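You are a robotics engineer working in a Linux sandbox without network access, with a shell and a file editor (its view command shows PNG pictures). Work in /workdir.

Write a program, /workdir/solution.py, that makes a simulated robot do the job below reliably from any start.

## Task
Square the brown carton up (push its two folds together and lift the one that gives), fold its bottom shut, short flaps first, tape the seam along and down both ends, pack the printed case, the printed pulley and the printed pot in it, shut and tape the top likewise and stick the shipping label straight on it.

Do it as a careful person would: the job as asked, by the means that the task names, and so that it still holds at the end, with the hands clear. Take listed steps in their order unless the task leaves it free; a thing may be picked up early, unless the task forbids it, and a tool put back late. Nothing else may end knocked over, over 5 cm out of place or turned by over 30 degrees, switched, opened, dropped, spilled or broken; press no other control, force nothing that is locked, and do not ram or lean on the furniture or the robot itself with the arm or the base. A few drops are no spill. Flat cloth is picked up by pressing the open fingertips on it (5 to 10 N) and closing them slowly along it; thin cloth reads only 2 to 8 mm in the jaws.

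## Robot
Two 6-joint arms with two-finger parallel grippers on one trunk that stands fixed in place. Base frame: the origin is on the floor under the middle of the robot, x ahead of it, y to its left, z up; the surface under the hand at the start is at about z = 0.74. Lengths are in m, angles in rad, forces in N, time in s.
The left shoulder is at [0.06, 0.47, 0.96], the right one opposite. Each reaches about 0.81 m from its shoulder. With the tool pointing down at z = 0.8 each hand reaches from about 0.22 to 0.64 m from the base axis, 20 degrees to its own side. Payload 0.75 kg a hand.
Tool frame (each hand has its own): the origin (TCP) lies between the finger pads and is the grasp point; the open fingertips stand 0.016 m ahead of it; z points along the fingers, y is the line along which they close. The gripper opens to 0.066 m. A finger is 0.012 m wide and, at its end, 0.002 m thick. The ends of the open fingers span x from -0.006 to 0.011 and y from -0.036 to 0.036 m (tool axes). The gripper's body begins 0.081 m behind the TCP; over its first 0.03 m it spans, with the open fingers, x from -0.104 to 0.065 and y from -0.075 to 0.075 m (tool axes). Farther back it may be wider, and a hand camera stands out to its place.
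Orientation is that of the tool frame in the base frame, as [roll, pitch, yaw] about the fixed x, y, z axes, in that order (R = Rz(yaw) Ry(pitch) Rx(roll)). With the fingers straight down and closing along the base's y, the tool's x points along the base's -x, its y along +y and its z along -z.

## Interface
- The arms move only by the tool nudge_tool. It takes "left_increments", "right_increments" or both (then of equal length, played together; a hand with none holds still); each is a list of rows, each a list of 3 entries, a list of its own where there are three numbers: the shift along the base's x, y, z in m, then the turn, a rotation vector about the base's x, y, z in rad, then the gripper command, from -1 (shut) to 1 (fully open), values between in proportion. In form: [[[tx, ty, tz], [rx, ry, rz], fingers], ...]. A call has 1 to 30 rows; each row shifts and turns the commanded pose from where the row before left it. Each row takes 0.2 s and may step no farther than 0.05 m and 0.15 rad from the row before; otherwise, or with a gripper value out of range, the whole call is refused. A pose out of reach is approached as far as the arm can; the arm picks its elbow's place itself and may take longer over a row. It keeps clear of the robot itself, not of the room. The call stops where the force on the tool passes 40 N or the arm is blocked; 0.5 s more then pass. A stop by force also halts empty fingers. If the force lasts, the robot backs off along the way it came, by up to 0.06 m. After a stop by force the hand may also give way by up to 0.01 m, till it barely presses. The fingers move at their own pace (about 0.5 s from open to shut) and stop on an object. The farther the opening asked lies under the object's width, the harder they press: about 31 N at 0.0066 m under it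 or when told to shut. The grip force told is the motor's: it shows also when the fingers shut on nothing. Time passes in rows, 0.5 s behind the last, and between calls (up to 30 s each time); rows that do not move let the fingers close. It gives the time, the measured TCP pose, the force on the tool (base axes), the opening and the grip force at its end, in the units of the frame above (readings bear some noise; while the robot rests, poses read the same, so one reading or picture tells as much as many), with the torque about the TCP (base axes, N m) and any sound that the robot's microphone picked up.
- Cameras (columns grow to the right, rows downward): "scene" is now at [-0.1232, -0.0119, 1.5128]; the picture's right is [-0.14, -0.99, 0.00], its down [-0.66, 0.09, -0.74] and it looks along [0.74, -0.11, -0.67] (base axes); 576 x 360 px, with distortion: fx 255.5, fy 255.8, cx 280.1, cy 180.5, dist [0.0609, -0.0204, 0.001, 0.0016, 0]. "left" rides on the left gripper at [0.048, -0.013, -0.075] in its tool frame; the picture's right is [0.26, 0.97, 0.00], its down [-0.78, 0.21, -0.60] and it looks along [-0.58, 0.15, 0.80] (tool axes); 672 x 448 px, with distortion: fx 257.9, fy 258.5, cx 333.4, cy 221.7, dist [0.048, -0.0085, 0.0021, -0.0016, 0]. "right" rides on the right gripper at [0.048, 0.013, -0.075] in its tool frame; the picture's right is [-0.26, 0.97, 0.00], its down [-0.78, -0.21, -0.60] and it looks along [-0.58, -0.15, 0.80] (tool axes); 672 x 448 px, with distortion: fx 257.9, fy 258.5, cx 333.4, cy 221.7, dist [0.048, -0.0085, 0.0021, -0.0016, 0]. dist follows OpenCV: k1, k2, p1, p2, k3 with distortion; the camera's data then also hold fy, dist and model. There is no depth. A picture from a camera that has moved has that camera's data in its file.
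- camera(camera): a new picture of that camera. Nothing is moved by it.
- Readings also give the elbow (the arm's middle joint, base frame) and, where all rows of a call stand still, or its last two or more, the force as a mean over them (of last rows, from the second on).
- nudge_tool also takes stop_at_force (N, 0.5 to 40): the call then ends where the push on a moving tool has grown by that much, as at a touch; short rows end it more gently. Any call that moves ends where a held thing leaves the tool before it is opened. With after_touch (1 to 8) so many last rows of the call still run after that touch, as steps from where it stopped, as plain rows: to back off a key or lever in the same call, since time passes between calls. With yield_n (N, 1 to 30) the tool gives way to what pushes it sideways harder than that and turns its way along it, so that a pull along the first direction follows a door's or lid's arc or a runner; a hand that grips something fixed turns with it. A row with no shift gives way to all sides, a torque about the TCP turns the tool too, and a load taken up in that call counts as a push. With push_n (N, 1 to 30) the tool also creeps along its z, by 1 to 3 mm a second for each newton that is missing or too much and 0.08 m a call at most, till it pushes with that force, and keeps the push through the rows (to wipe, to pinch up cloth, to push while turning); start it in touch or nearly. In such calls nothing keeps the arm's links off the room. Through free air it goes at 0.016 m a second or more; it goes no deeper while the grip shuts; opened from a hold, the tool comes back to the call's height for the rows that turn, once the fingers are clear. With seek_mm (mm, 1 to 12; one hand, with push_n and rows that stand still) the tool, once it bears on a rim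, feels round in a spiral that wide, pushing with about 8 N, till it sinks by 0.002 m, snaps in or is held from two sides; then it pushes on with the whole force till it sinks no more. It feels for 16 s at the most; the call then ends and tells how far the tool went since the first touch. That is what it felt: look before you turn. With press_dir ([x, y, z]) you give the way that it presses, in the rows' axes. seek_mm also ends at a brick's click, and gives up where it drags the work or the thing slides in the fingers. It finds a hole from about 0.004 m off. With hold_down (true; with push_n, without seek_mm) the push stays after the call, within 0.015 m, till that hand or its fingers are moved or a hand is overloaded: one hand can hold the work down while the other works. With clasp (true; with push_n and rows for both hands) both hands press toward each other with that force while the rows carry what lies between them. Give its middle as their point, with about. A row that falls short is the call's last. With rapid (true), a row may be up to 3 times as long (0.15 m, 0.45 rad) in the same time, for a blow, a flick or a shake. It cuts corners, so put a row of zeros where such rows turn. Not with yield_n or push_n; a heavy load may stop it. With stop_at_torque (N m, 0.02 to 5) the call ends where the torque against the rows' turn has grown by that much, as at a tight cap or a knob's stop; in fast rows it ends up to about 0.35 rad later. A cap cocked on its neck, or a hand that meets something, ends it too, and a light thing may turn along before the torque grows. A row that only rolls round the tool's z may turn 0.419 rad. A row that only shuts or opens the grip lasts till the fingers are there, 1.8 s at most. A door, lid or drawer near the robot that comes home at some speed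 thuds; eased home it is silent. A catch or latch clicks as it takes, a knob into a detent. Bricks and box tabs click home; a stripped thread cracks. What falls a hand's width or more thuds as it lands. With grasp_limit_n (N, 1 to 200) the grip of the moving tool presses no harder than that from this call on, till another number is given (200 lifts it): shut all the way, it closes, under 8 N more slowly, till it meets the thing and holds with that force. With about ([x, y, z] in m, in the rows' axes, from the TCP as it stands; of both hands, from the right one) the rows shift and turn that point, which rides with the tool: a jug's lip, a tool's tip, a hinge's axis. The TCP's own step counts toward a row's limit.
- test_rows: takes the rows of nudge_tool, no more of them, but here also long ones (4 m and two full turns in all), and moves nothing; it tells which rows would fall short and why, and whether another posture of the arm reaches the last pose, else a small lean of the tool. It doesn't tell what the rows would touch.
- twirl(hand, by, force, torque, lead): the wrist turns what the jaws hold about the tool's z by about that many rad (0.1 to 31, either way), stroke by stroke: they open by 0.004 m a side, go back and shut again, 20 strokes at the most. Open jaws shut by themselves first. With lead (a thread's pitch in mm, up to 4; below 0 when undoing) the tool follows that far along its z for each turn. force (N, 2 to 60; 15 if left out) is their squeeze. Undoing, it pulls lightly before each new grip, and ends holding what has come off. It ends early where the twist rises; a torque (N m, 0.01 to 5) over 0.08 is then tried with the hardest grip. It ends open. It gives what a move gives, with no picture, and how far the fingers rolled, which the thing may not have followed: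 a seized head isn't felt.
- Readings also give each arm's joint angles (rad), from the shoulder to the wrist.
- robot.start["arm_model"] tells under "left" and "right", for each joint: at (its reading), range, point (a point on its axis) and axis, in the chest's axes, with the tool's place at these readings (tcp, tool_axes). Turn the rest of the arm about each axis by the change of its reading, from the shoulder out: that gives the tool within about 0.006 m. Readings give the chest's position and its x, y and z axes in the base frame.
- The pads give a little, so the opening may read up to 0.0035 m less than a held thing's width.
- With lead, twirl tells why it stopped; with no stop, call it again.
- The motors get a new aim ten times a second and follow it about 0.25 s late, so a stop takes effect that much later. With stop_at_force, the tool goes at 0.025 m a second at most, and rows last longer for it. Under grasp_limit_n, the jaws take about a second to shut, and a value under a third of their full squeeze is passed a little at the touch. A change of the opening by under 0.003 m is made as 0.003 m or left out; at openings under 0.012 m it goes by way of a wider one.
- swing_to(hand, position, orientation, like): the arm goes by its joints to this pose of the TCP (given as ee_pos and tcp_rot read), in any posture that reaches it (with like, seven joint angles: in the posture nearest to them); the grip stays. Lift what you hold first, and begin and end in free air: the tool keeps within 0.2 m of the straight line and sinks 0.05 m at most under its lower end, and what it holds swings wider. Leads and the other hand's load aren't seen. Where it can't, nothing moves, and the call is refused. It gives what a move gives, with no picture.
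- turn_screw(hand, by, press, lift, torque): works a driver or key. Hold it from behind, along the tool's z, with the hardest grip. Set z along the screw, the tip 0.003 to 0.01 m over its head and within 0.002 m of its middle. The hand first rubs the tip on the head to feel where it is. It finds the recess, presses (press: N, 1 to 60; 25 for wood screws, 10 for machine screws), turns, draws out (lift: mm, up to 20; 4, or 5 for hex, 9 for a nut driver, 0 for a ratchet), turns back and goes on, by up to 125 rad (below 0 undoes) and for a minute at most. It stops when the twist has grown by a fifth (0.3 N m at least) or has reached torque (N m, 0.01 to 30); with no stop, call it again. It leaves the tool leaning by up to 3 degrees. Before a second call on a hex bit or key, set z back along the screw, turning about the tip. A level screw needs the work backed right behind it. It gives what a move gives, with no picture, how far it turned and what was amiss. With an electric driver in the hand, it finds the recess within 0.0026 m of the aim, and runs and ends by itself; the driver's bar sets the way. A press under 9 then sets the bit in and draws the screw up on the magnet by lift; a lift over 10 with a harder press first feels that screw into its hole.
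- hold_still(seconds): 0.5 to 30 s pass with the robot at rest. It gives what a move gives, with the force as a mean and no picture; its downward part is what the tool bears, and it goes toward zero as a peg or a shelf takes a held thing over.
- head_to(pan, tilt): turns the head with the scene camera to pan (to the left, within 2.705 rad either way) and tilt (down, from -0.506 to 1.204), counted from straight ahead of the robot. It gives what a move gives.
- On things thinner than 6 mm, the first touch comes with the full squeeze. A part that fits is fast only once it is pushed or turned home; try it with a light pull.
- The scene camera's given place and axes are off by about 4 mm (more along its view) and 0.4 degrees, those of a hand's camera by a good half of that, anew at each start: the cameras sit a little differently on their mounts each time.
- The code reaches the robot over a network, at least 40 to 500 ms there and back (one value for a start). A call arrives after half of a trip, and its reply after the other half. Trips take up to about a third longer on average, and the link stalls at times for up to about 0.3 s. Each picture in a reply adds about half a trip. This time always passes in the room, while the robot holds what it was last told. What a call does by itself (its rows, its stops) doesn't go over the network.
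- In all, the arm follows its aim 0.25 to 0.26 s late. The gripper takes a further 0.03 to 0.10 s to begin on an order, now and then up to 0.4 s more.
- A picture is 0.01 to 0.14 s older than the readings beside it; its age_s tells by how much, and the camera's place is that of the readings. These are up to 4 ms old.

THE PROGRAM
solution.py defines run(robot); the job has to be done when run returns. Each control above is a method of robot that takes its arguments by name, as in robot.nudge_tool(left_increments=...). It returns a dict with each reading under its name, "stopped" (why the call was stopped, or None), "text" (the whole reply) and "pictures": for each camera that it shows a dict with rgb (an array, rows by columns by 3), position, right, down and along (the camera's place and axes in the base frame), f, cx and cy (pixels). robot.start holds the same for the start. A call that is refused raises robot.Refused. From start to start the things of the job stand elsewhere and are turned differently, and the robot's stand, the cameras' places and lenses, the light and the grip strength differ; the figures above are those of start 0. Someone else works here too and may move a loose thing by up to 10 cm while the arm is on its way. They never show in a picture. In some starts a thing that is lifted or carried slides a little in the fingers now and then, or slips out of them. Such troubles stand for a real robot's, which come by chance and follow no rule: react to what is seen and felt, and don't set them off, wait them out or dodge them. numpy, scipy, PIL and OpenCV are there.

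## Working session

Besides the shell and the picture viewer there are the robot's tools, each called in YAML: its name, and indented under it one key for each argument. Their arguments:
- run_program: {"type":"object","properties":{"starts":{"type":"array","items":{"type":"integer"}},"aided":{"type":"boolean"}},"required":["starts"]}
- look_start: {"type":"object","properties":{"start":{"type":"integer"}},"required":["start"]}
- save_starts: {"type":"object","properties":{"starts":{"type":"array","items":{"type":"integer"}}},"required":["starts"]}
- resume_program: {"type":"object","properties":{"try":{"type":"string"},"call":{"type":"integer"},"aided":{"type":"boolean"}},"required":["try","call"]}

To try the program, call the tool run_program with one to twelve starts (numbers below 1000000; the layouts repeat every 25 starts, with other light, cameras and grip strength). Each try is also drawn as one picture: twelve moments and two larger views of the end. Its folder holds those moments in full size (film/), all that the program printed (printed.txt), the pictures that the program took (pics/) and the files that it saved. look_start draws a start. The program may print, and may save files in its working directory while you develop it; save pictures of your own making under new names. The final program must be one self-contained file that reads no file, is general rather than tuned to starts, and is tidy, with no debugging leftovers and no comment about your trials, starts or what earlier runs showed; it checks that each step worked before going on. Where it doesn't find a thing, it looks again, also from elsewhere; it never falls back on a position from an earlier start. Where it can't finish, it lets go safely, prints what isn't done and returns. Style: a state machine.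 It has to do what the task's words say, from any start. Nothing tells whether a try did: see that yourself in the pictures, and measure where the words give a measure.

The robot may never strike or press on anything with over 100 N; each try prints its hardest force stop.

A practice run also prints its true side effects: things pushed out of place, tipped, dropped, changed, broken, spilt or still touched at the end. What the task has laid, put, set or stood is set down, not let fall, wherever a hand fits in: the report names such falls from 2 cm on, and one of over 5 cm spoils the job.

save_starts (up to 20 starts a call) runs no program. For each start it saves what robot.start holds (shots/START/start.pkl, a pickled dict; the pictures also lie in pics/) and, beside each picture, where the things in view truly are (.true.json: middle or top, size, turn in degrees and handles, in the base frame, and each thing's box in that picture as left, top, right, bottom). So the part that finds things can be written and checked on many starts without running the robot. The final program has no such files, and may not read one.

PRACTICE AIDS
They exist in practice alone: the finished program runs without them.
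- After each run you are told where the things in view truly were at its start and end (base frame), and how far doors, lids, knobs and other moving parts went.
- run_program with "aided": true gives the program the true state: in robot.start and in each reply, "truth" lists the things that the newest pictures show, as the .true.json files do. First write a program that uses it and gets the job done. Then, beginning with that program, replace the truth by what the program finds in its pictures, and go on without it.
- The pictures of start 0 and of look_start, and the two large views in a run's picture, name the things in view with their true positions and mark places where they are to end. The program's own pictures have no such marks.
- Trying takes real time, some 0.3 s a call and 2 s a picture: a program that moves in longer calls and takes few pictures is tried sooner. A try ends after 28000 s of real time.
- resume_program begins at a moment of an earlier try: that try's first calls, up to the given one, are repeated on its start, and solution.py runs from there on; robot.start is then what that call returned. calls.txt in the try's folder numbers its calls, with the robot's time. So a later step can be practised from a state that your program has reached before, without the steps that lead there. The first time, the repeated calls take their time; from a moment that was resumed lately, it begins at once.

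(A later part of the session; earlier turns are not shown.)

```bash
cd /workdir; ls; ls src dev; cat dev/build.sh; cat src/a_base.py; cat /tmp/x.py
```

```text
__pycache__
dev
pics
runs
shots
solution.py
src
start0
dev:
an1.py
an2.py
an3.py
an4.py
an5.py
an6.py
an7.py
an8.py
build.sh
crop.py
dry.py
geo.py
hooks.py
kin.py
lay.py
lib0.py
mont.py
st.py
vcat.py
vis0.py
xlib.py

src:
a_base.py
b_arm.py
#!/bin/bash
cd /workdir; cat src/*.py dev/hooks.py "$@" > solution.py; python3 -m py_compile solution.py
"""Squares up a flat carton, tapes its bottom, packs three parts, tapes its top and labels it."""
import itertools

import cv2
import numpy as np
from scipy import ndimage, optimize
from scipy.spatial.transform import Rotation

X, Y, Z = np.eye(3)
LEVEL = np.array([1.0, 1.0, 0.0])
HANDS = ("left", "right")
TABLE = 0.74
TIP = np.array([0.004, 0.0, 0.016])     # middle of the fingertips' ends, tool frame
rad, deg, norm = np.radians, np.degrees, np.linalg.norm


class Failed(Exception):
    """A step did not have the result it should have."""


# ---------------------------------------------------------------- geometry

def vec(*values):
    return np.array(values, float)


def unit(v):
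    return np.asarray(v, float) / norm(v)


def heading(angle):
    return vec(np.cos(angle), np.sin(angle), 0)


def bearing(v):
    return float(np.arctan2(v[1], v[0]))


def wrap(angle, period=2 * np.pi):
    return (angle + period / 2) % period - period / 2


def spin(rotvec):
    return cv2.Rodrigues(np.asarray(rotvec, float))[0]


def turn(axis, angle):
    return spin(unit(axis) * angle)


def rotvec(R):
    return Rotation.from_matrix(R).as_rotvec()


def axes(z, x):
    """Rotation with this z axis, and its x axis as near to x as can be."""
    z = unit(z)
    x = unit(x - z * (x @ z))
    return np.column_stack([x, np.cross(z, x), z])


def tilted(way, degrees):
    """Tool leaning from straight down toward a level direction, camera underneath."""
    a = rad(degrees)
    return axes(way * np.sin(a) - Z * np.cos(a), -way * np.cos(a) - Z * np.sin(a))


def tip_at(point, R, tip=TIP):
    """Tool pose that puts a point of the tool at a point of the room."""
    return point - R @ tip, R


def shifted(pose, by):
    return pose[0] + by, pose[1]


def between(a, b, f):
    return a[0] + (b[0] - a[0]) * f, spin(rotvec(b[1] @ a[1].T) * f) @ a[1]


def about_y(a):
    c, s = np.cos(a), np.sin(a)
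    return np.array([[c, 0, s], [0, 1, 0], [-s, 0, c]])


def about_z(a):
    c, s = np.cos(a), np.sin(a)
    return np.array([[c, -s, 0], [s, c, 0], [0, 0, 1]])
VIEWS = [  # hand's place, the point it aims at (y toward its own side), roll
    ((0.36, 0.32, 1.04), (0.40, 0.32), 0.0),
    ((0.52, 0.36, 1.00), (0.55, 0.28), -1.1),
    ((0.50, 0.26, 0.99), (0.50, 0.05), -0.4),
    ((0.44, 0.14, 1.02), (0.48, 0.08), -1.2),
    ((0.33, 0.14, 1.00), (0.50, 0.12), 0.1),
    ((0.36, 0.20, 1.02), (0.40, 0.22), 1.0)]
def view(h,k):
    s=1 if h=='left' else -1; p,t,r=VIEWS[k]; p=vec(p[0],s*p[1],p[2])
    return p,axes(vec(t[0],s*t[1],TABLE)-p,-heading(s*r))
def run(robot):
    robot=Spy(robot); b=Body(robot)
    for h in HANDS: b.swing(h,b.arms[h].solve((vec(0.25,0.36*(1 if h=='left' else -1),1.1),tilted(X,0)),1))
    b.take(robot.head_to(pan=0,tilt=0.85)); b.picture('scene')
    for k in range(len(VIEWS)):
        b.go(**{h:view(h,k) for h in HANDS})
        for h in HANDS: b.picture(h)
```

```bash
cd /workdir; cat src/b_arm.py; cat dev/hooks.py
```

```text
# ---------------------------------------------------------------- arms

class Arm:
    """Kinematics of one arm, and the allowance that its soft, sticky joints need.

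    Joint angles are counted about +z, +y, +y, +z, +y, +z of the upright arm.
    """
    JOINTS = [0, 1, 3, 4, 5, 6]
    FRICTION = vec(0.0033, 0.017, 0.008, 0.0038, 0.0055, 0.004)     # rad that a joint trails
    SAG = vec(0, 0.045, 0.015, 0.05, 0.02, 0)                       # rad for each metre of lever
    GIVE = vec(0, 0.005, 0.005, 0.03, 0.02, 0)                      # rad for each N m of load

    def __init__(self, name, model, chest):
        self.name = name
        mirror = np.sign(model["axis"][0][2])
        self.signs = vec(mirror, 1, 1, mirror, 1, mirror)
        self.limits = np.sort(np.array(model["range"])[self.JOINTS] * self.signs[:, None])
        points = np.array(model["point"])[self.JOINTS] + chest
        self.shoulder = points[1]
        upper = points[2] - points[1]
        self.upper = norm(upper)
        self.crook = np.arctan2(norm(upper[:2]), upper[2]) - model["at"][1]
        self.fore = norm(points[4] - points[2])
        self.hand = norm(np.array(model["tcp"]) + chest - points[4])
        self.goal = self.q = self.sent = None       # wanted joints, read joints, commanded pose
        self.way = np.zeros(6)                      # last direction of each joint
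        self.trim = np.zeros(6)
        self.load = 0.0
        self.grip = 1.0

    def chain(self, q):
        """Tool pose, and the 6 x 6 Jacobian about the TCP."""
        base = about_z(q[0])
        elbow = self.shoulder + base @ about_y(q[1] + self.crook)[:, 2] * self.upper
        fore = base @ about_y(q[1] + q[2])
        wrist = elbow + fore[:, 2] * self.fore
        rolled = fore @ about_z(q[3])
        R = rolled @ about_y(q[4]) @ about_z(q[5])
        p = wrist + R[:, 2] * self.hand
        lines = np.array([Z, base[:, 1], base[:, 1], fore[:, 2], rolled[:, 1], R[:, 2]])
        points = np.array([self.shoulder, self.shoulder, elbow, wrist, wrist, wrist])
        return (p, R), np.vstack([np.cross(lines, p - points).T, lines.T])

    def pose(self, q=None):
        return self.chain(self.goal if q is None else q)[0]

    def solve(self, pose, bend):
        """Joints for a pose with the wrist bent to this side, or None if it is out of reach."""
        p, R = pose
        d = p - R[:, 2] * self.hand - self.shoulder
        cos = (d @ d - self.upper ** 2 - self.fore ** 2) / (2 * self.upper * self.fore)
        if abs(cos) >= 1:
            return None
        e = np.arccos(cos)
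        q0 = np.arctan2(d[1], d[0])
        lift = np.arctan2(np.hypot(d[0], d[1]), d[2])
        lift -= np.arctan2(self.fore * np.sin(e), self.upper + self.fore * cos)
        M = (about_z(q0) @ about_y(lift + e)).T @ R
        return vec(q0, lift - self.crook, e + self.crook,
                   np.arctan2(bend * M[1, 2], bend * M[0, 2]),
                   bend * np.arccos(np.clip(M[2, 2], -1, 1)),
                   np.arctan2(bend * M[2, 1], -bend * M[2, 0]))

    def follow(self, poses, q):
        """Joints along a dense path that begins at q, or None."""
        path = []
        for pose in poses:
            new = self.solve(pose, np.sign(q[4]))
            if new is None:
                return None
            q = q + wrap(new - q)
            path.append(q)

    def margin(self, path):
        """Least distance (rad) of joints from their limits, a straight elbow and a straight wrist."""
        if path is None:
            return -1.0
        path = np.atleast_2d(path)
        return min((path - self.limits[:, 0]).min(), (self.limits[:, 1] - path).min(),
                   path[:, 2].min() - self.crook - 0.3, np.abs(path[:, 4]).min() - 0.1)

    def command(self, q, last):
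        """The pose to command so that the arm, coming from `last`, gets to q."""
        self.way = np.clip(self.way + (q - last) / 0.003, -1, 1)
        lever = self.chain(q)[1][2]
        q = q + self.FRICTION * self.way + (self.SAG + self.GIVE * self.load) * lever + self.trim
        return self.pose(np.clip(q, self.limits[:, 0] + 0.005, self.limits[:, 1] - 0.005))


def densify(poses, step=0.03, angle=0.12):
    dense = [poses[0]]
    for a, b in zip(poses, poses[1:]):
        n = int(max(norm(b[0] - a[0]) / step, norm(rotvec(b[1] @ a[1].T)) / angle)) + 1
        dense += [between(a, b, (i + 1) / n) for i in range(n)]
    return dense


class Body:
    """Moves the two arms and keeps the newest readings."""

    def __init__(self, robot):
        self.robot = robot
        chest = np.array(robot.start["chest position"], float)
        self.arms = {h: Arm(h, robot.start["arm_model"][h], chest) for h in HANDS}
        self.heard = []
        self.take(robot.start)
        for arm in self.arms.values():
            arm.goal, arm.sent = arm.q, arm.pose(arm.q)

    def take(self, reply):
        self.reply = {k: v for k, v in reply.items() if k != "pictures"}
        for h, arm in self.arms.items():
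            arm.q = np.array(reply[h + "_joint angles"])[Arm.JOINTS] * arm.signs
        for line in reply["text"].splitlines():
            if line.startswith("heard:"):
                self.heard += [word.strip() for word in line[6:].split(",")]

    def where(self, hand):
        return self.arms[hand].pose(self.arms[hand].q)

    def goal(self, hand):
        return self.arms[hand].pose()

    def lag(self, hand):
        """How far the fingertips stand off the place they were sent to."""
        (p, R), (p0, R0) = self.where(hand), self.goal(hand)
        return p + R @ TIP - p0 - R0 @ TIP

    def width(self, hand):
        return self.reply[hand + "_gripper_width"]

    def force(self, hand):
        return np.array(self.reply[hand + "_ft_force"])

    def play(self, paths, grip=None, **options):
        """Runs joint paths, one row each 0.2 s. A shorter path waits at its end."""
        for h, value in (grip or {}).items():
            self.arms[h].grip = value
            paths.setdefault(h, [self.arms[h].goal])
        count = max(len(path) for path in paths.values())
        rows = {h: [] for h in paths}
        for i in range(count):
            steps = {}
            for h, path in paths.items():
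                arm = self.arms[h]
                q = path[min(i, len(path) - 1)]
                aim = arm.command(q, arm.goal)
                steps[h] = aim[0] - arm.sent[0], rotvec(aim[1] @ arm.sent[1].T)
                arm.goal, arm.sent = q, aim
            n = int(max(max(norm(d) / 0.049, norm(a) / 0.148) for d, a in steps.values())) + 1
            for h, (d, a) in steps.items():
                rows[h] += [[(d / n).tolist(), (a / n).tolist(), float(self.arms[h].grip)]] * n
        for i in range(0, len(rows[h]), 30):
            self.take(self.robot.nudge_tool(
                **{h + "_increments": r[i:i + 30] for h, r in rows.items()}, **options))
            if self.reply["stopped"] or "out of reach" in self.reply["text"]:
                for h in paths:
                    arm = self.arms[h]
                    arm.goal, arm.sent, arm.way = arm.q, arm.pose(arm.q), np.zeros(6)
                raise Failed("an arm was stopped: %s" % (self.reply["stopped"] or "out of reach"))

    def move(self, left=None, right=None, step=0.03, angle=0.11, grip=None, **options):
        """Straight lines through poses; the hands reach their nth poses together."""
        ways = {h: [w] if isinstance(w, tuple) else list(w)
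                for h, w in zip(HANDS, (left, right)) if w is not None}
        last = {h: self.goal(h) for h in ways}
        dense = {h: [] for h in ways}
        for k in range(max(map(len, ways.values()), default=0)):
            aim = {h: w[min(k, len(w) - 1)] for h, w in ways.items()}
            n = int(max(max(norm(aim[h][0] - last[h][0]) / step,
                            norm(rotvec(aim[h][1] @ last[h][1].T)) / angle) for h in ways)) + 1
            for h in ways:
                dense[h] += [between(last[h], aim[h], (i + 1) / n) for i in range(n)]
            last = aim
        paths = {h: self.arms[h].follow(dense[h], self.arms[h].goal) for h in ways}
        for h, path in paths.items():
            if self.arms[h].margin(path) < -0.05:
                raise Failed("the %s arm cannot follow its path" % h)
        self.play(paths, grip, **options)

    def shift(self, hand, by, **options):
        self.move(**{hand: shifted(self.goal(hand), by)}, **options)

    def grip(self, **values):
        self.play({}, values)

    def settle(self, *hands, tolerance=0.002):
        """In free air: learns what the arms still lack, and makes it up."""
        for _ in range(3):
            for h in hands:
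                arm = self.arms[h]
                arm.trim = np.clip(arm.trim + 0.8 * (arm.goal - arm.q), -0.08, 0.08)
            off = [h for h in hands if norm(self.lag(h)) > tolerance]
            if not off:
                return
            for h in off:
                arm = self.arms[h]
                error = arm.goal - arm.q
                arm.way = np.where(np.abs(error) > 0.003, np.sign(error), arm.way)
            self.play({h: [self.arms[h].goal] for h in off})

    def swing(self, hand, q):
        """By the robot's own planner; the only way to bend the wrist to its other side."""
        arm = self.arms[hand]
        p, R = arm.pose(q)
        way = np.sign(q - arm.q)
        self.take(self.robot.swing_to(
            hand=hand, position=p.tolist(), orientation=Rotation.from_matrix(R).as_euler("xyz").tolist(),
            like=np.insert(q * arm.signs, 2, 0).tolist()))
        arm.goal, arm.sent, arm.way = q, (p, R), way
        if np.abs(arm.q - q).max() > 0.3:
            raise Failed("the %s arm did not reach its posture" % hand)

    def posture(self, hand, poses):
        """Joints at the first pose from which the whole path can be followed best."""
        arm = self.arms[hand]
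        dense, best = densify(poses), (-np.inf, None)
        for bend in (1, -1):
            q = arm.solve(dense[0], bend)
            margin = arm.margin(None if q is None else arm.follow(dense, q))
            if margin > -0.05:
                best = max(best, (min(margin, 0.2) + 0.15 * (bend * arm.goal[4] > 0), q), key=lambda b: b[0])
        if best[1] is None:
            raise Failed("the %s arm cannot reach there" % hand)
        return best[1]

    def route(self, hand, q):
        """Joint path to q: the fingertips go straight while the wrist joints turn evenly."""
        arm = self.arms[hand]
        q0, p0, p1 = arm.goal, arm.pose()[0], arm.pose(q)[0]
        n = int(max(np.abs(q - q0)[3:].sum() / 0.2, np.abs(q - q0).max() / 0.11, norm(p1 - p0) / 0.04)) + 2
        path = []
        for f in np.arange(1, n + 1) / n:
            now = q0 + (q - q0) * f
            for _ in range(4):
                (p, _), J = arm.chain(now)
                J = J[:3, :3]
                now[:3] += J.T @ np.linalg.solve(J @ J.T + 1e-3 * np.eye(3), p0 + (p1 - p0) * f - p)
                now[2] = max(now[2], min(q0[2], q[2], 0.7))
            path.append(now)
        return path

    def go(self, grip=None, **targets):
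        """Through free air to joint postures, or to the beginning of paths."""
        paths = {}
        for h, target in targets.items():
            q = target if isinstance(target, np.ndarray) else self.posture(
                h, [target] if isinstance(target, tuple) else target)
            if q[4] * self.arms[h].goal[4] < 0:
                self.swing(h, q)
            paths[h] = self.route(h, q)
        self.play(paths, grip)

    def picture(self, camera):
        reply = self.robot.camera(camera=camera)
        return reply["pictures"][camera]

# ======== development hooks (not part of the final program)
import pickle, os, time
from PIL import Image
np.set_printoptions(precision=3, suppress=True, linewidth=200)
class Spy:
    def __init__(s, robot, n=0):
        s.r=robot; s.start=robot.start; s.n=n; s.Refused=robot.Refused; s.T={}; s.seen=set(); s.last=robot.start; s.note(robot.start)
    def note(s,r):
        for t in r.get('truth',[]) or []: s.T[t['name'].replace('brown carton ','')]=t
        if r.get('truth') is not None: s.seen={t['name'].replace('brown carton ','') for t in r['truth']}
        if 'left_ee_pos' in r: s.last=r
    def __getattr__(s,name):
        f=getattr(s.r,name)
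        def call(**k):
            try: r=f(**k)
            except s.Refused as e: print('  REFUSED',name,e); raise
            s.n+=1; s.note(r)
            for l in r['text'].split('\n'):
                if name!='camera' and l and not l.startswith(('left_','right_','time_s','chest','head pan','left joints','right joints','stopped in','stops so far')): print(f'  #{s.n}>>',l[:200])
            if name=='camera':
                c=k['camera']; p=r['pictures'][c]; f_=f'{s.n:03d}_{c[0]}'
                Image.fromarray(p['rgb']).save(f_+'.png')
                pickle.dump(dict(pic=p,truth=r.get('truth'),T=s.T,r={k:v for k,v in s.last.items() if k not in('pictures','truth','text','arm_model')}),open(f_+'.pkl','wb'))
            return r
        return call
def mm(v): return (1e3*np.asarray(v)).round().astype(int)
```

run_program:
  starts: [4,6,8,13]
  aided: true

```text
start 4: the program ran to its end; ended at 28 s after 22 calls; force stops 0; side effects: none; picture: runs/059_start4/film.png
truly, at the start (base frame, m): brown carton middle [0.431, -0.067, 0.742], turned -106.0 degrees; printed case middle [0.461, 0.16, 0.763], turned -84.0 degrees; brown carton inside top [0.388, -0.055, 0.818], turned -106.0 degrees; printed pulley middle [0.556, 0.16, 0.764], turned -90.0 degrees; printed pot middle [0.651, 0.16, 0.769], turned -90.0 degrees; shipping label middle [0.61, -0.289, 0.815], turned -94.0 degrees; brown carton back wall middle [0.39, -0.211, 0.751], turned to 178.0 degrees (shut 90.0, open 0.0); brown carton back bottom flap middle [0.305, -0.187, 0.751], turned to 0.0 degrees (shut 90.0, open 0.0); brown carton back top flap middle [0.476, -0.235, 0.751], turned to 0.0 degrees (shut 90.0, open 0.0); brown carton left bottom flap middle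 [0.358, -0.01, 0.748], turned to 0.0 degrees (shut 90.0, open 0.0); brown carton front bottom flap middle [0.345, -0.043, 0.742], turned to 0.0 degrees (shut 90.0, open 0.0); brown carton left wall middle [0.44, -0.033, 0.748], turned to 2.0 degrees (shut 90.0, open 0.0); brown carton front top flap middle [0.516, -0.091, 0.742], turned to 0.0 degrees (shut 90.0, open 0.0); brown carton left top flap middle [0.522, -0.056, 0.748], turned to 0.0 degrees (shut 90.0, open 0.0); parts board middle [0.556, 0.16, 0.744], turned -90.0 degrees; label feeder middle [0.636, -0.291, 0.777], turned -94.0 degrees
truly, at the end (base frame, m): printed case middle [0.461, 0.16, 0.763], turned -84.0 degrees; brown carton inside top [0.388, -0.055, 0.818], turned -106.0 degrees; printed pulley middle [0.556, 0.16, 0.764], turned -90.0 degrees; printed pot middle [0.651, 0.16, 0.769], turned -90.0 degrees; shipping label middle [0.61, -0.289, 0.815], turned -94.0 degrees; brown carton back wall middle [0.39, -0.211, 0.751], turned to 178.0 degrees (shut 90.0, open 0.0); brown carton back bottom flap middle [0.305, -0.187, 0.751], turned to 0.0 degrees (shut 90.0, open 0.0); brown carton back top flap middle [0.476, -0.235, 0.751], turned to 0.0 degrees (shut 90.0, open 0.0); brown carton front bottom flap middle [0.345, -0.043, 0.742], turned to 0.0 degrees (shut 90.0, open 0.0); brown carton left wall middle [0.44, -0.033, 0.748], turned to 2.0 degrees (shut 90.0, open 0.0); brown carton left bottom flap middle [0.358, -0.01, 0.748], turned to 0.0 degrees (shut 90.0, open 0.0); brown carton front top flap middle [0.516, -0.091, 0.742], turned to 0.0 degrees (shut 90.0, open 0.0); parts board middle [0.556, 0.16, 0.744], turned -90.0 degrees; brown carton left top flap middle [0.522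, -0.056, 0.748], turned to 0.0 degrees (shut 90.0, open 0.0); label feeder middle [0.636, -0.291, 0.777], turned -94.0 degrees; red tape gun middle [0.456, -0.481, 0.769], turned -2.0 degrees
truly, parts that move: brown carton back wall turns from 90 (shut) to 0 (open) degrees: 178 at the start, 178 to 178 on the way, 178 at the end; brown carton back bottom flap turns from 90 (shut) to 0 (open) degrees: 0 at the start, 0 to 0 on the way, 0 at the end; brown carton back top flap turns from 90 (shut) to 0 (open) degrees: 0 at the start, 0 to 0 on the way, 0 at the end; brown carton left bottom flap turns from 90 (shut) to 0 (open) degrees: 0 at the start, 0 to 0 on the way, 0 at the end; brown carton front bottom flap turns from 90 (shut) to 0 (open) degrees: 0 at the start, 0 to 0 on the way, 0 at the end; brown carton left wall turns from 90 (shut) to 0 (open) degrees: 2 at the start, 2 to 2 on the way, 2 at the end; brown carton front top flap turns from 90 (shut) to 0 (open) degrees: 0 at the start, 0 to 0 on the way, 0 at the end; brown carton left top flap turns from 90 (shut) to 0 (open) degrees: 0 at the start, 0 to 0 on the way, 0 at the end

start 6: the program ran to its end; ended at 28 s after 22 calls; force stops 0; side effects: none; picture: runs/059_start6/film.png
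truly, at the start (base frame, m): brown carton middle [0.372, -0.018, 0.742], turned 6.0 degrees; printed case middle [0.364, 0.386, 0.763], turned -105.0 degrees; brown carton inside top [0.377, -0.062, 0.818], turned 6.0 degrees; printed pulley middle [0.452, 0.352, 0.764], turned -111.0 degrees; printed pot middle [0.541, 0.318, 0.769], turned -111.0 degrees; shipping label middle [0.616, -0.233, 0.815], turned -81.0 degrees; brown carton left bottom flap middle [0.346, -0.106, 0.748], turned to 0.0 degrees (shut 90.0, open 0.0); brown carton left wall middle [0.337, -0.021, 0.748], turned to 2.0 degrees (shut 90.0, open 0.0); brown carton front bottom flap middle [0.381, -0.106, 0.742], turned to 0.0 degrees (shut 90.0, open 0.0); brown carton left top flap middle [0.329, 0.064, 0.748], turned to 0.0 degrees (shut 90.0, open 0.0); brown carton front top flap middle [0.364, 0.071, 0.742], turned to 0.0 degrees (shut 90.0, open 0.0); brown carton back bottom flap middle [0.53, -0.091, 0.751], turned to 0.0 degrees (shut 90.0, open 0.0); brown carton back wall middle [0.521, -0.003, 0.751], turned to 178.0 degrees (shut 90.0, open 0.0); parts board middle [0.452, 0.352, 0.744], turned -111.0 degrees; brown carton back top flap middle [0.513, 0.086, 0.751], turned to 0.0 degrees (shut 90.0, open 0.0); label feeder middle [0.642, -0.228, 0.777], turned -81.0 degrees
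truly, at the end (base frame, m): brown carton middle [0.372, -0.018, 0.742], turned 6.0 degrees; printed case middle [0.364, 0.386, 0.763], turned -105.0 degrees; brown carton inside top [0.377, -0.062, 0.818], turned 6.0 degrees; printed pulley middle [0.452, 0.352, 0.764], turned -111.0 degrees; printed pot middle [0.541, 0.318, 0.769], turned -111.0 degrees; shipping label middle [0.616, -0.233, 0.815], turned -81.0 degrees; brown carton left bottom flap middle [0.346, -0.106, 0.748], turned to 0.0 degrees (shut 90.0, open 0.0); brown carton front bottom flap middle [0.381, -0.106, 0.742], turned to 0.0 degrees (shut 90.0, open 0.0); brown carton left top flap middle [0.329, 0.064, 0.748], turned to 0.0 degrees (shut 90.0, open 0.0); brown carton front top flap middle [0.364, 0.071, 0.742], turned to 0.0 degrees (shut 90.0, open 0.0); brown carton left wall middle [0.337, -0.021, 0.748], turned to 2.0 degrees (shut 90.0, open 0.0); parts board middle [0.452, 0.352, 0.744], turned -111.0 degrees; brown carton back top flap middle [0.513, 0.086, 0.751], turned to 0.0 degrees (shut 90.0, open 0.0); brown carton back bottom flap middle [0.53, -0.091, 0.751], turned to 0.0 degrees (shut 90.0, open 0.0); brown carton back wall middle [0.521, -0.003, 0.751], turned to 178.0 degrees (shut 90.0, open 0.0); label feeder middle [0.642, -0.228, 0.777], turned -81.0 degrees
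truly, parts that move: brown carton left bottom flap turns from 90 (shut) to 0 (open) degrees: 0 at the start, 0 to 0 on the way, 0 at the end; brown carton left wall turns from 90 (shut) to 0 (open) degrees: 2 at the start, 2 to 2 on the way, 2 at the end; brown carton front bottom flap turns from 90 (shut) to 0 (open) degrees: 0 at the start, 0 to 0 on the way, 0 at the end; brown carton left top flap turns from 90 (shut) to 0 (open) degrees: 0 at the start, 0 to 0 on the way, 0 at the end; brown carton front top flap turns from 90 (shut) to 0 (open) degrees: 0 at the start, 0 to 0 on the way, 0 at the end; brown carton back bottom flap turns from 90 (shut) to 0 (open) degrees: 0 at the start, 0 to 0 on the way, 0 at the end; brown carton back wall turns from 90 (shut) to 0 (open) degrees: 178 at the start, 178 to 178 on the way, 178 at the end; brown carton back top flap turns from 90 (shut) to 0 (open) degrees: 0 at the start, 0 to 0 on the way, 0 at the end

start 8: the program ran to its end; ended at 31 s after 22 calls; force stops 0; side effects: none; picture: runs/059_start8/film.png
truly, at the start (base frame, m): brown carton middle [0.448, -0.029, 0.742], turned -89.0 degrees; printed case middle [0.431, 0.183, 0.763], turned -50.0 degrees; brown carton inside top [0.403, -0.03, 0.818], turned -89.0 degrees; printed pulley middle [0.51, 0.236, 0.764], turned -56.0 degrees; printed pot middle [0.589, 0.288, 0.769], turned -56.0 degrees; shipping label middle [0.626, -0.307, 0.815], turned -112.0 degrees; brown carton back bottom flap middle [0.361, -0.18, 0.751], turned to 0.0 degrees (shut 90.0, open 0.0); brown carton front bottom flap middle [0.359, -0.03, 0.742], turned to 0.0 degrees (shut 90.0, open 0.0); brown carton left bottom flap middle [0.363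, 0.005, 0.748], turned to 0.0 degrees (shut 90.0, open 0.0); brown carton back wall middle [0.45, -0.179, 0.751], turned to 178.0 degrees (shut 90.0, open 0.0); brown carton left wall middle [0.447, 0.006, 0.748], turned to 2.0 degrees (shut 90.0, open 0.0); brown carton back top flap middle [0.539, -0.178, 0.751], turned to 0.0 degrees (shut 90.0, open 0.0); brown carton front top flap middle [0.537, -0.028, 0.742], turned to 0.0 degrees (shut 90.0, open 0.0); brown carton left top flap middle [0.532, 0.007, 0.748], turned to 0.0 degrees (shut 90.0, open 0.0); parts board middle [0.51, 0.236, 0.744], turned -56.0 degrees; label feeder middle [0.65, -0.317, 0.777], turned -112.0 degrees
truly, at the end (base frame, m): printed case middle [0.431, 0.183, 0.763], turned -50.0 degrees; brown carton inside top [0.403, -0.03, 0.818], turned -89.0 degrees; printed pulley middle [0.51, 0.236, 0.764], turned -56.0 degrees; printed pot middle [0.589, 0.288, 0.769], turned -56.0 degrees; shipping label middle [0.626, -0.307, 0.815], turned -112.0 degrees; brown carton back bottom flap middle [0.361, -0.18, 0.751], turned to 0.0 degrees (shut 90.0, open 0.0); brown carton back wall middle [0.45, -0.179, 0.751], turned to 178.0 degrees (shut 90.0, open 0.0); parts board middle [0.51, 0.236, 0.744], turned -56.0 degrees; brown carton back top flap middle [0.539, -0.178, 0.751], turned to 0.0 degrees (shut 90.0, open 0.0); brown carton front bottom flap middle [0.359, -0.03, 0.742], turned to 0.0 degrees (shut 90.0, open 0.0); brown carton left bottom flap middle [0.363, 0.005, 0.748], turned to 0.0 degrees (shut 90.0, open 0.0); brown carton left wall middle [0.447, 0.006, 0.748], turned to 2.0 degrees (shut 90.0, open 0.0); brown carton front top flap middle [0.537, -0.028, 0.742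], turned to 0.0 degrees (shut 90.0, open 0.0); brown carton left top flap middle [0.532, 0.007, 0.748], turned to 0.0 degrees (shut 90.0, open 0.0); label feeder middle [0.65, -0.317, 0.777], turned -112.0 degrees; red tape gun middle [0.461, -0.506, 0.769], turned 9.0 degrees
truly, parts that move: brown carton back bottom flap turns from 90 (shut) to 0 (open) degrees: 0 at the start, 0 to 0 on the way, 0 at the end; brown carton front bottom flap turns from 90 (shut) to 0 (open) degrees: 0 at the start, 0 to 0 on the way, 0 at the end; brown carton left bottom flap turns from 90 (shut) to 0 (open) degrees: 0 at the start, 0 to 0 on the way, 0 at the end; brown carton back wall turns from 90 (shut) to 0 (open) degrees: 178 at the start, 178 to 178 on the way, 178 at the end; brown carton left wall turns from 90 (shut) to 0 (open) degrees: 2 at the start, 2 to 2 on the way, 2 at the end; brown carton back top flap turns from 90 (shut) to 0 (open) degrees: 0 at the start, 0 to 0 on the way, 0 at the end; brown carton front top flap turns from 90 (shut) to 0 (open) degrees: 0 at the start, 0 to 0 on the way, 0 at the end; brown carton left top flap turns from 90 (shut) to 0 (open) degrees: 0 at the start, 0 to 0 on the way, 0 at the end

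start 13: the program ran to its end; ended at 34 s after 22 calls; force stops 0; side effects: none; picture: runs/059_start13/film.png
truly, at the start (base frame, m): brown carton middle [0.439, -0.042, 0.742], turned -91.0 degrees; printed case middle [0.345, 0.264, 0.763], turned -98.0 degrees; brown carton inside top [0.394, -0.041, 0.818], turned -91.0 degrees; printed pulley middle [0.437, 0.24, 0.764], turned -104.0 degrees; printed pot middle [0.529, 0.216, 0.769], turned -105.0 degrees; shipping label middle [0.614, -0.248, 0.815], turned -102.0 degrees; brown carton front bottom flap middle [0.35, -0.04, 0.742], turned to 0.0 degrees (shut 90.0, open 0.0); brown carton left bottom flap middle [0.355, -0.005, 0.748], turned to 0.0 degrees (shut 90.0, open 0.0); brown carton back bottom flap middle [0.347, -0.19, 0.751], turned to 0.0 degrees (shut 90.0, open 0.0); brown carton left wall middle [0.44, -0.007, 0.748], turned to 2.0 degrees (shut 90.0, open 0.0); brown carton back wall middle [0.436, -0.191, 0.751], turned to 178.0 degrees (shut 90.0, open 0.0); parts board middle [0.437, 0.24, 0.744], turned -105.0 degrees; brown carton left top flap middle [0.525, -0.008, 0.748], turned to 0.0 degrees (shut 90.0, open 0.0); brown carton front top flap middle [0.528, -0.044, 0.742], turned to 0.0 degrees (shut 90.0, open 0.0); brown carton back top flap middle [0.524, -0.193, 0.751], turned to 0.0 degrees (shut 90.0, open 0.0)
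truly, at the end (base frame, m): printed case middle [0.345, 0.264, 0.763], turned -98.0 degrees; brown carton inside top [0.394, -0.041, 0.818], turned -91.0 degrees; printed pulley middle [0.437, 0.24, 0.764], turned -104.0 degrees; printed pot middle [0.529, 0.216, 0.769], turned -105.0 degrees; shipping label middle [0.614, -0.248, 0.815], turned -102.0 degrees; brown carton back bottom flap middle [0.347, -0.19, 0.751], turned to 0.0 degrees (shut 90.0, open 0.0); brown carton back wall middle [0.436, -0.191, 0.751], turned to 178.0 degrees (shut 90.0, open 0.0); parts board middle [0.437, 0.24, 0.744], turned -105.0 degrees; brown carton back top flap middle [0.524, -0.193, 0.751], turned to 0.0 degrees (shut 90.0, open 0.0); brown carton front bottom flap middle [0.35, -0.04, 0.742], turned to 0.0 degrees (shut 90.0, open 0.0); brown carton left bottom flap middle [0.355, -0.005, 0.748], turned to 0.0 degrees (shut 90.0, open 0.0); brown carton left wall middle [0.44, -0.007, 0.748], turned to 2.0 degrees (shut 90.0, open 0.0); brown carton front top flap middle [0.528, -0.044, 0.742], turned to 0.0 degrees (shut 90.0, open 0.0); red tape gun middle [0.423, -0.456, 0.769], turned -5.0 degrees; brown carton left top flap middle [0.525, -0.008, 0.748], turned to 0.0 degrees (shut 90.0, open 0.0); label feeder middle [0.64, -0.253, 0.777], turned -102.0 degrees
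truly, parts that move: brown carton front bottom flap turns from 90 (shut) to 0 (open) degrees: 0 at the start, 0 to 0 on the way, 0 at the end; brown carton left bottom flap turns from 90 (shut) to 0 (open) degrees: 0 at the start, 0 to 0 on the way, 0 at the end; brown carton back bottom flap turns from 90 (shut) to 0 (open) degrees: 0 at the start, 0 to 0 on the way, 0 at the end; brown carton left wall turns from 90 (shut) to 0 (open) degrees: 2 at the start, 2 to 2 on the way, 2 at the end; brown carton back wall turns from 90 (shut) to 0 (open) degrees: 178 at the start, 178 to 178 on the way, 178 at the end; brown carton left top flap turns from 90 (shut) to 0 (open) degrees: 0 at the start, 0 to 0 on the way, 0 at the end; brown carton front top flap turns from 90 (shut) to 0 (open) degrees: 0 at the start, 0 to 0 on the way, 0 at the end; brown carton back top flap turns from 90 (shut) to 0 (open) degrees: 0 at the start, 0 to 0 on the way, 0 at the end
```

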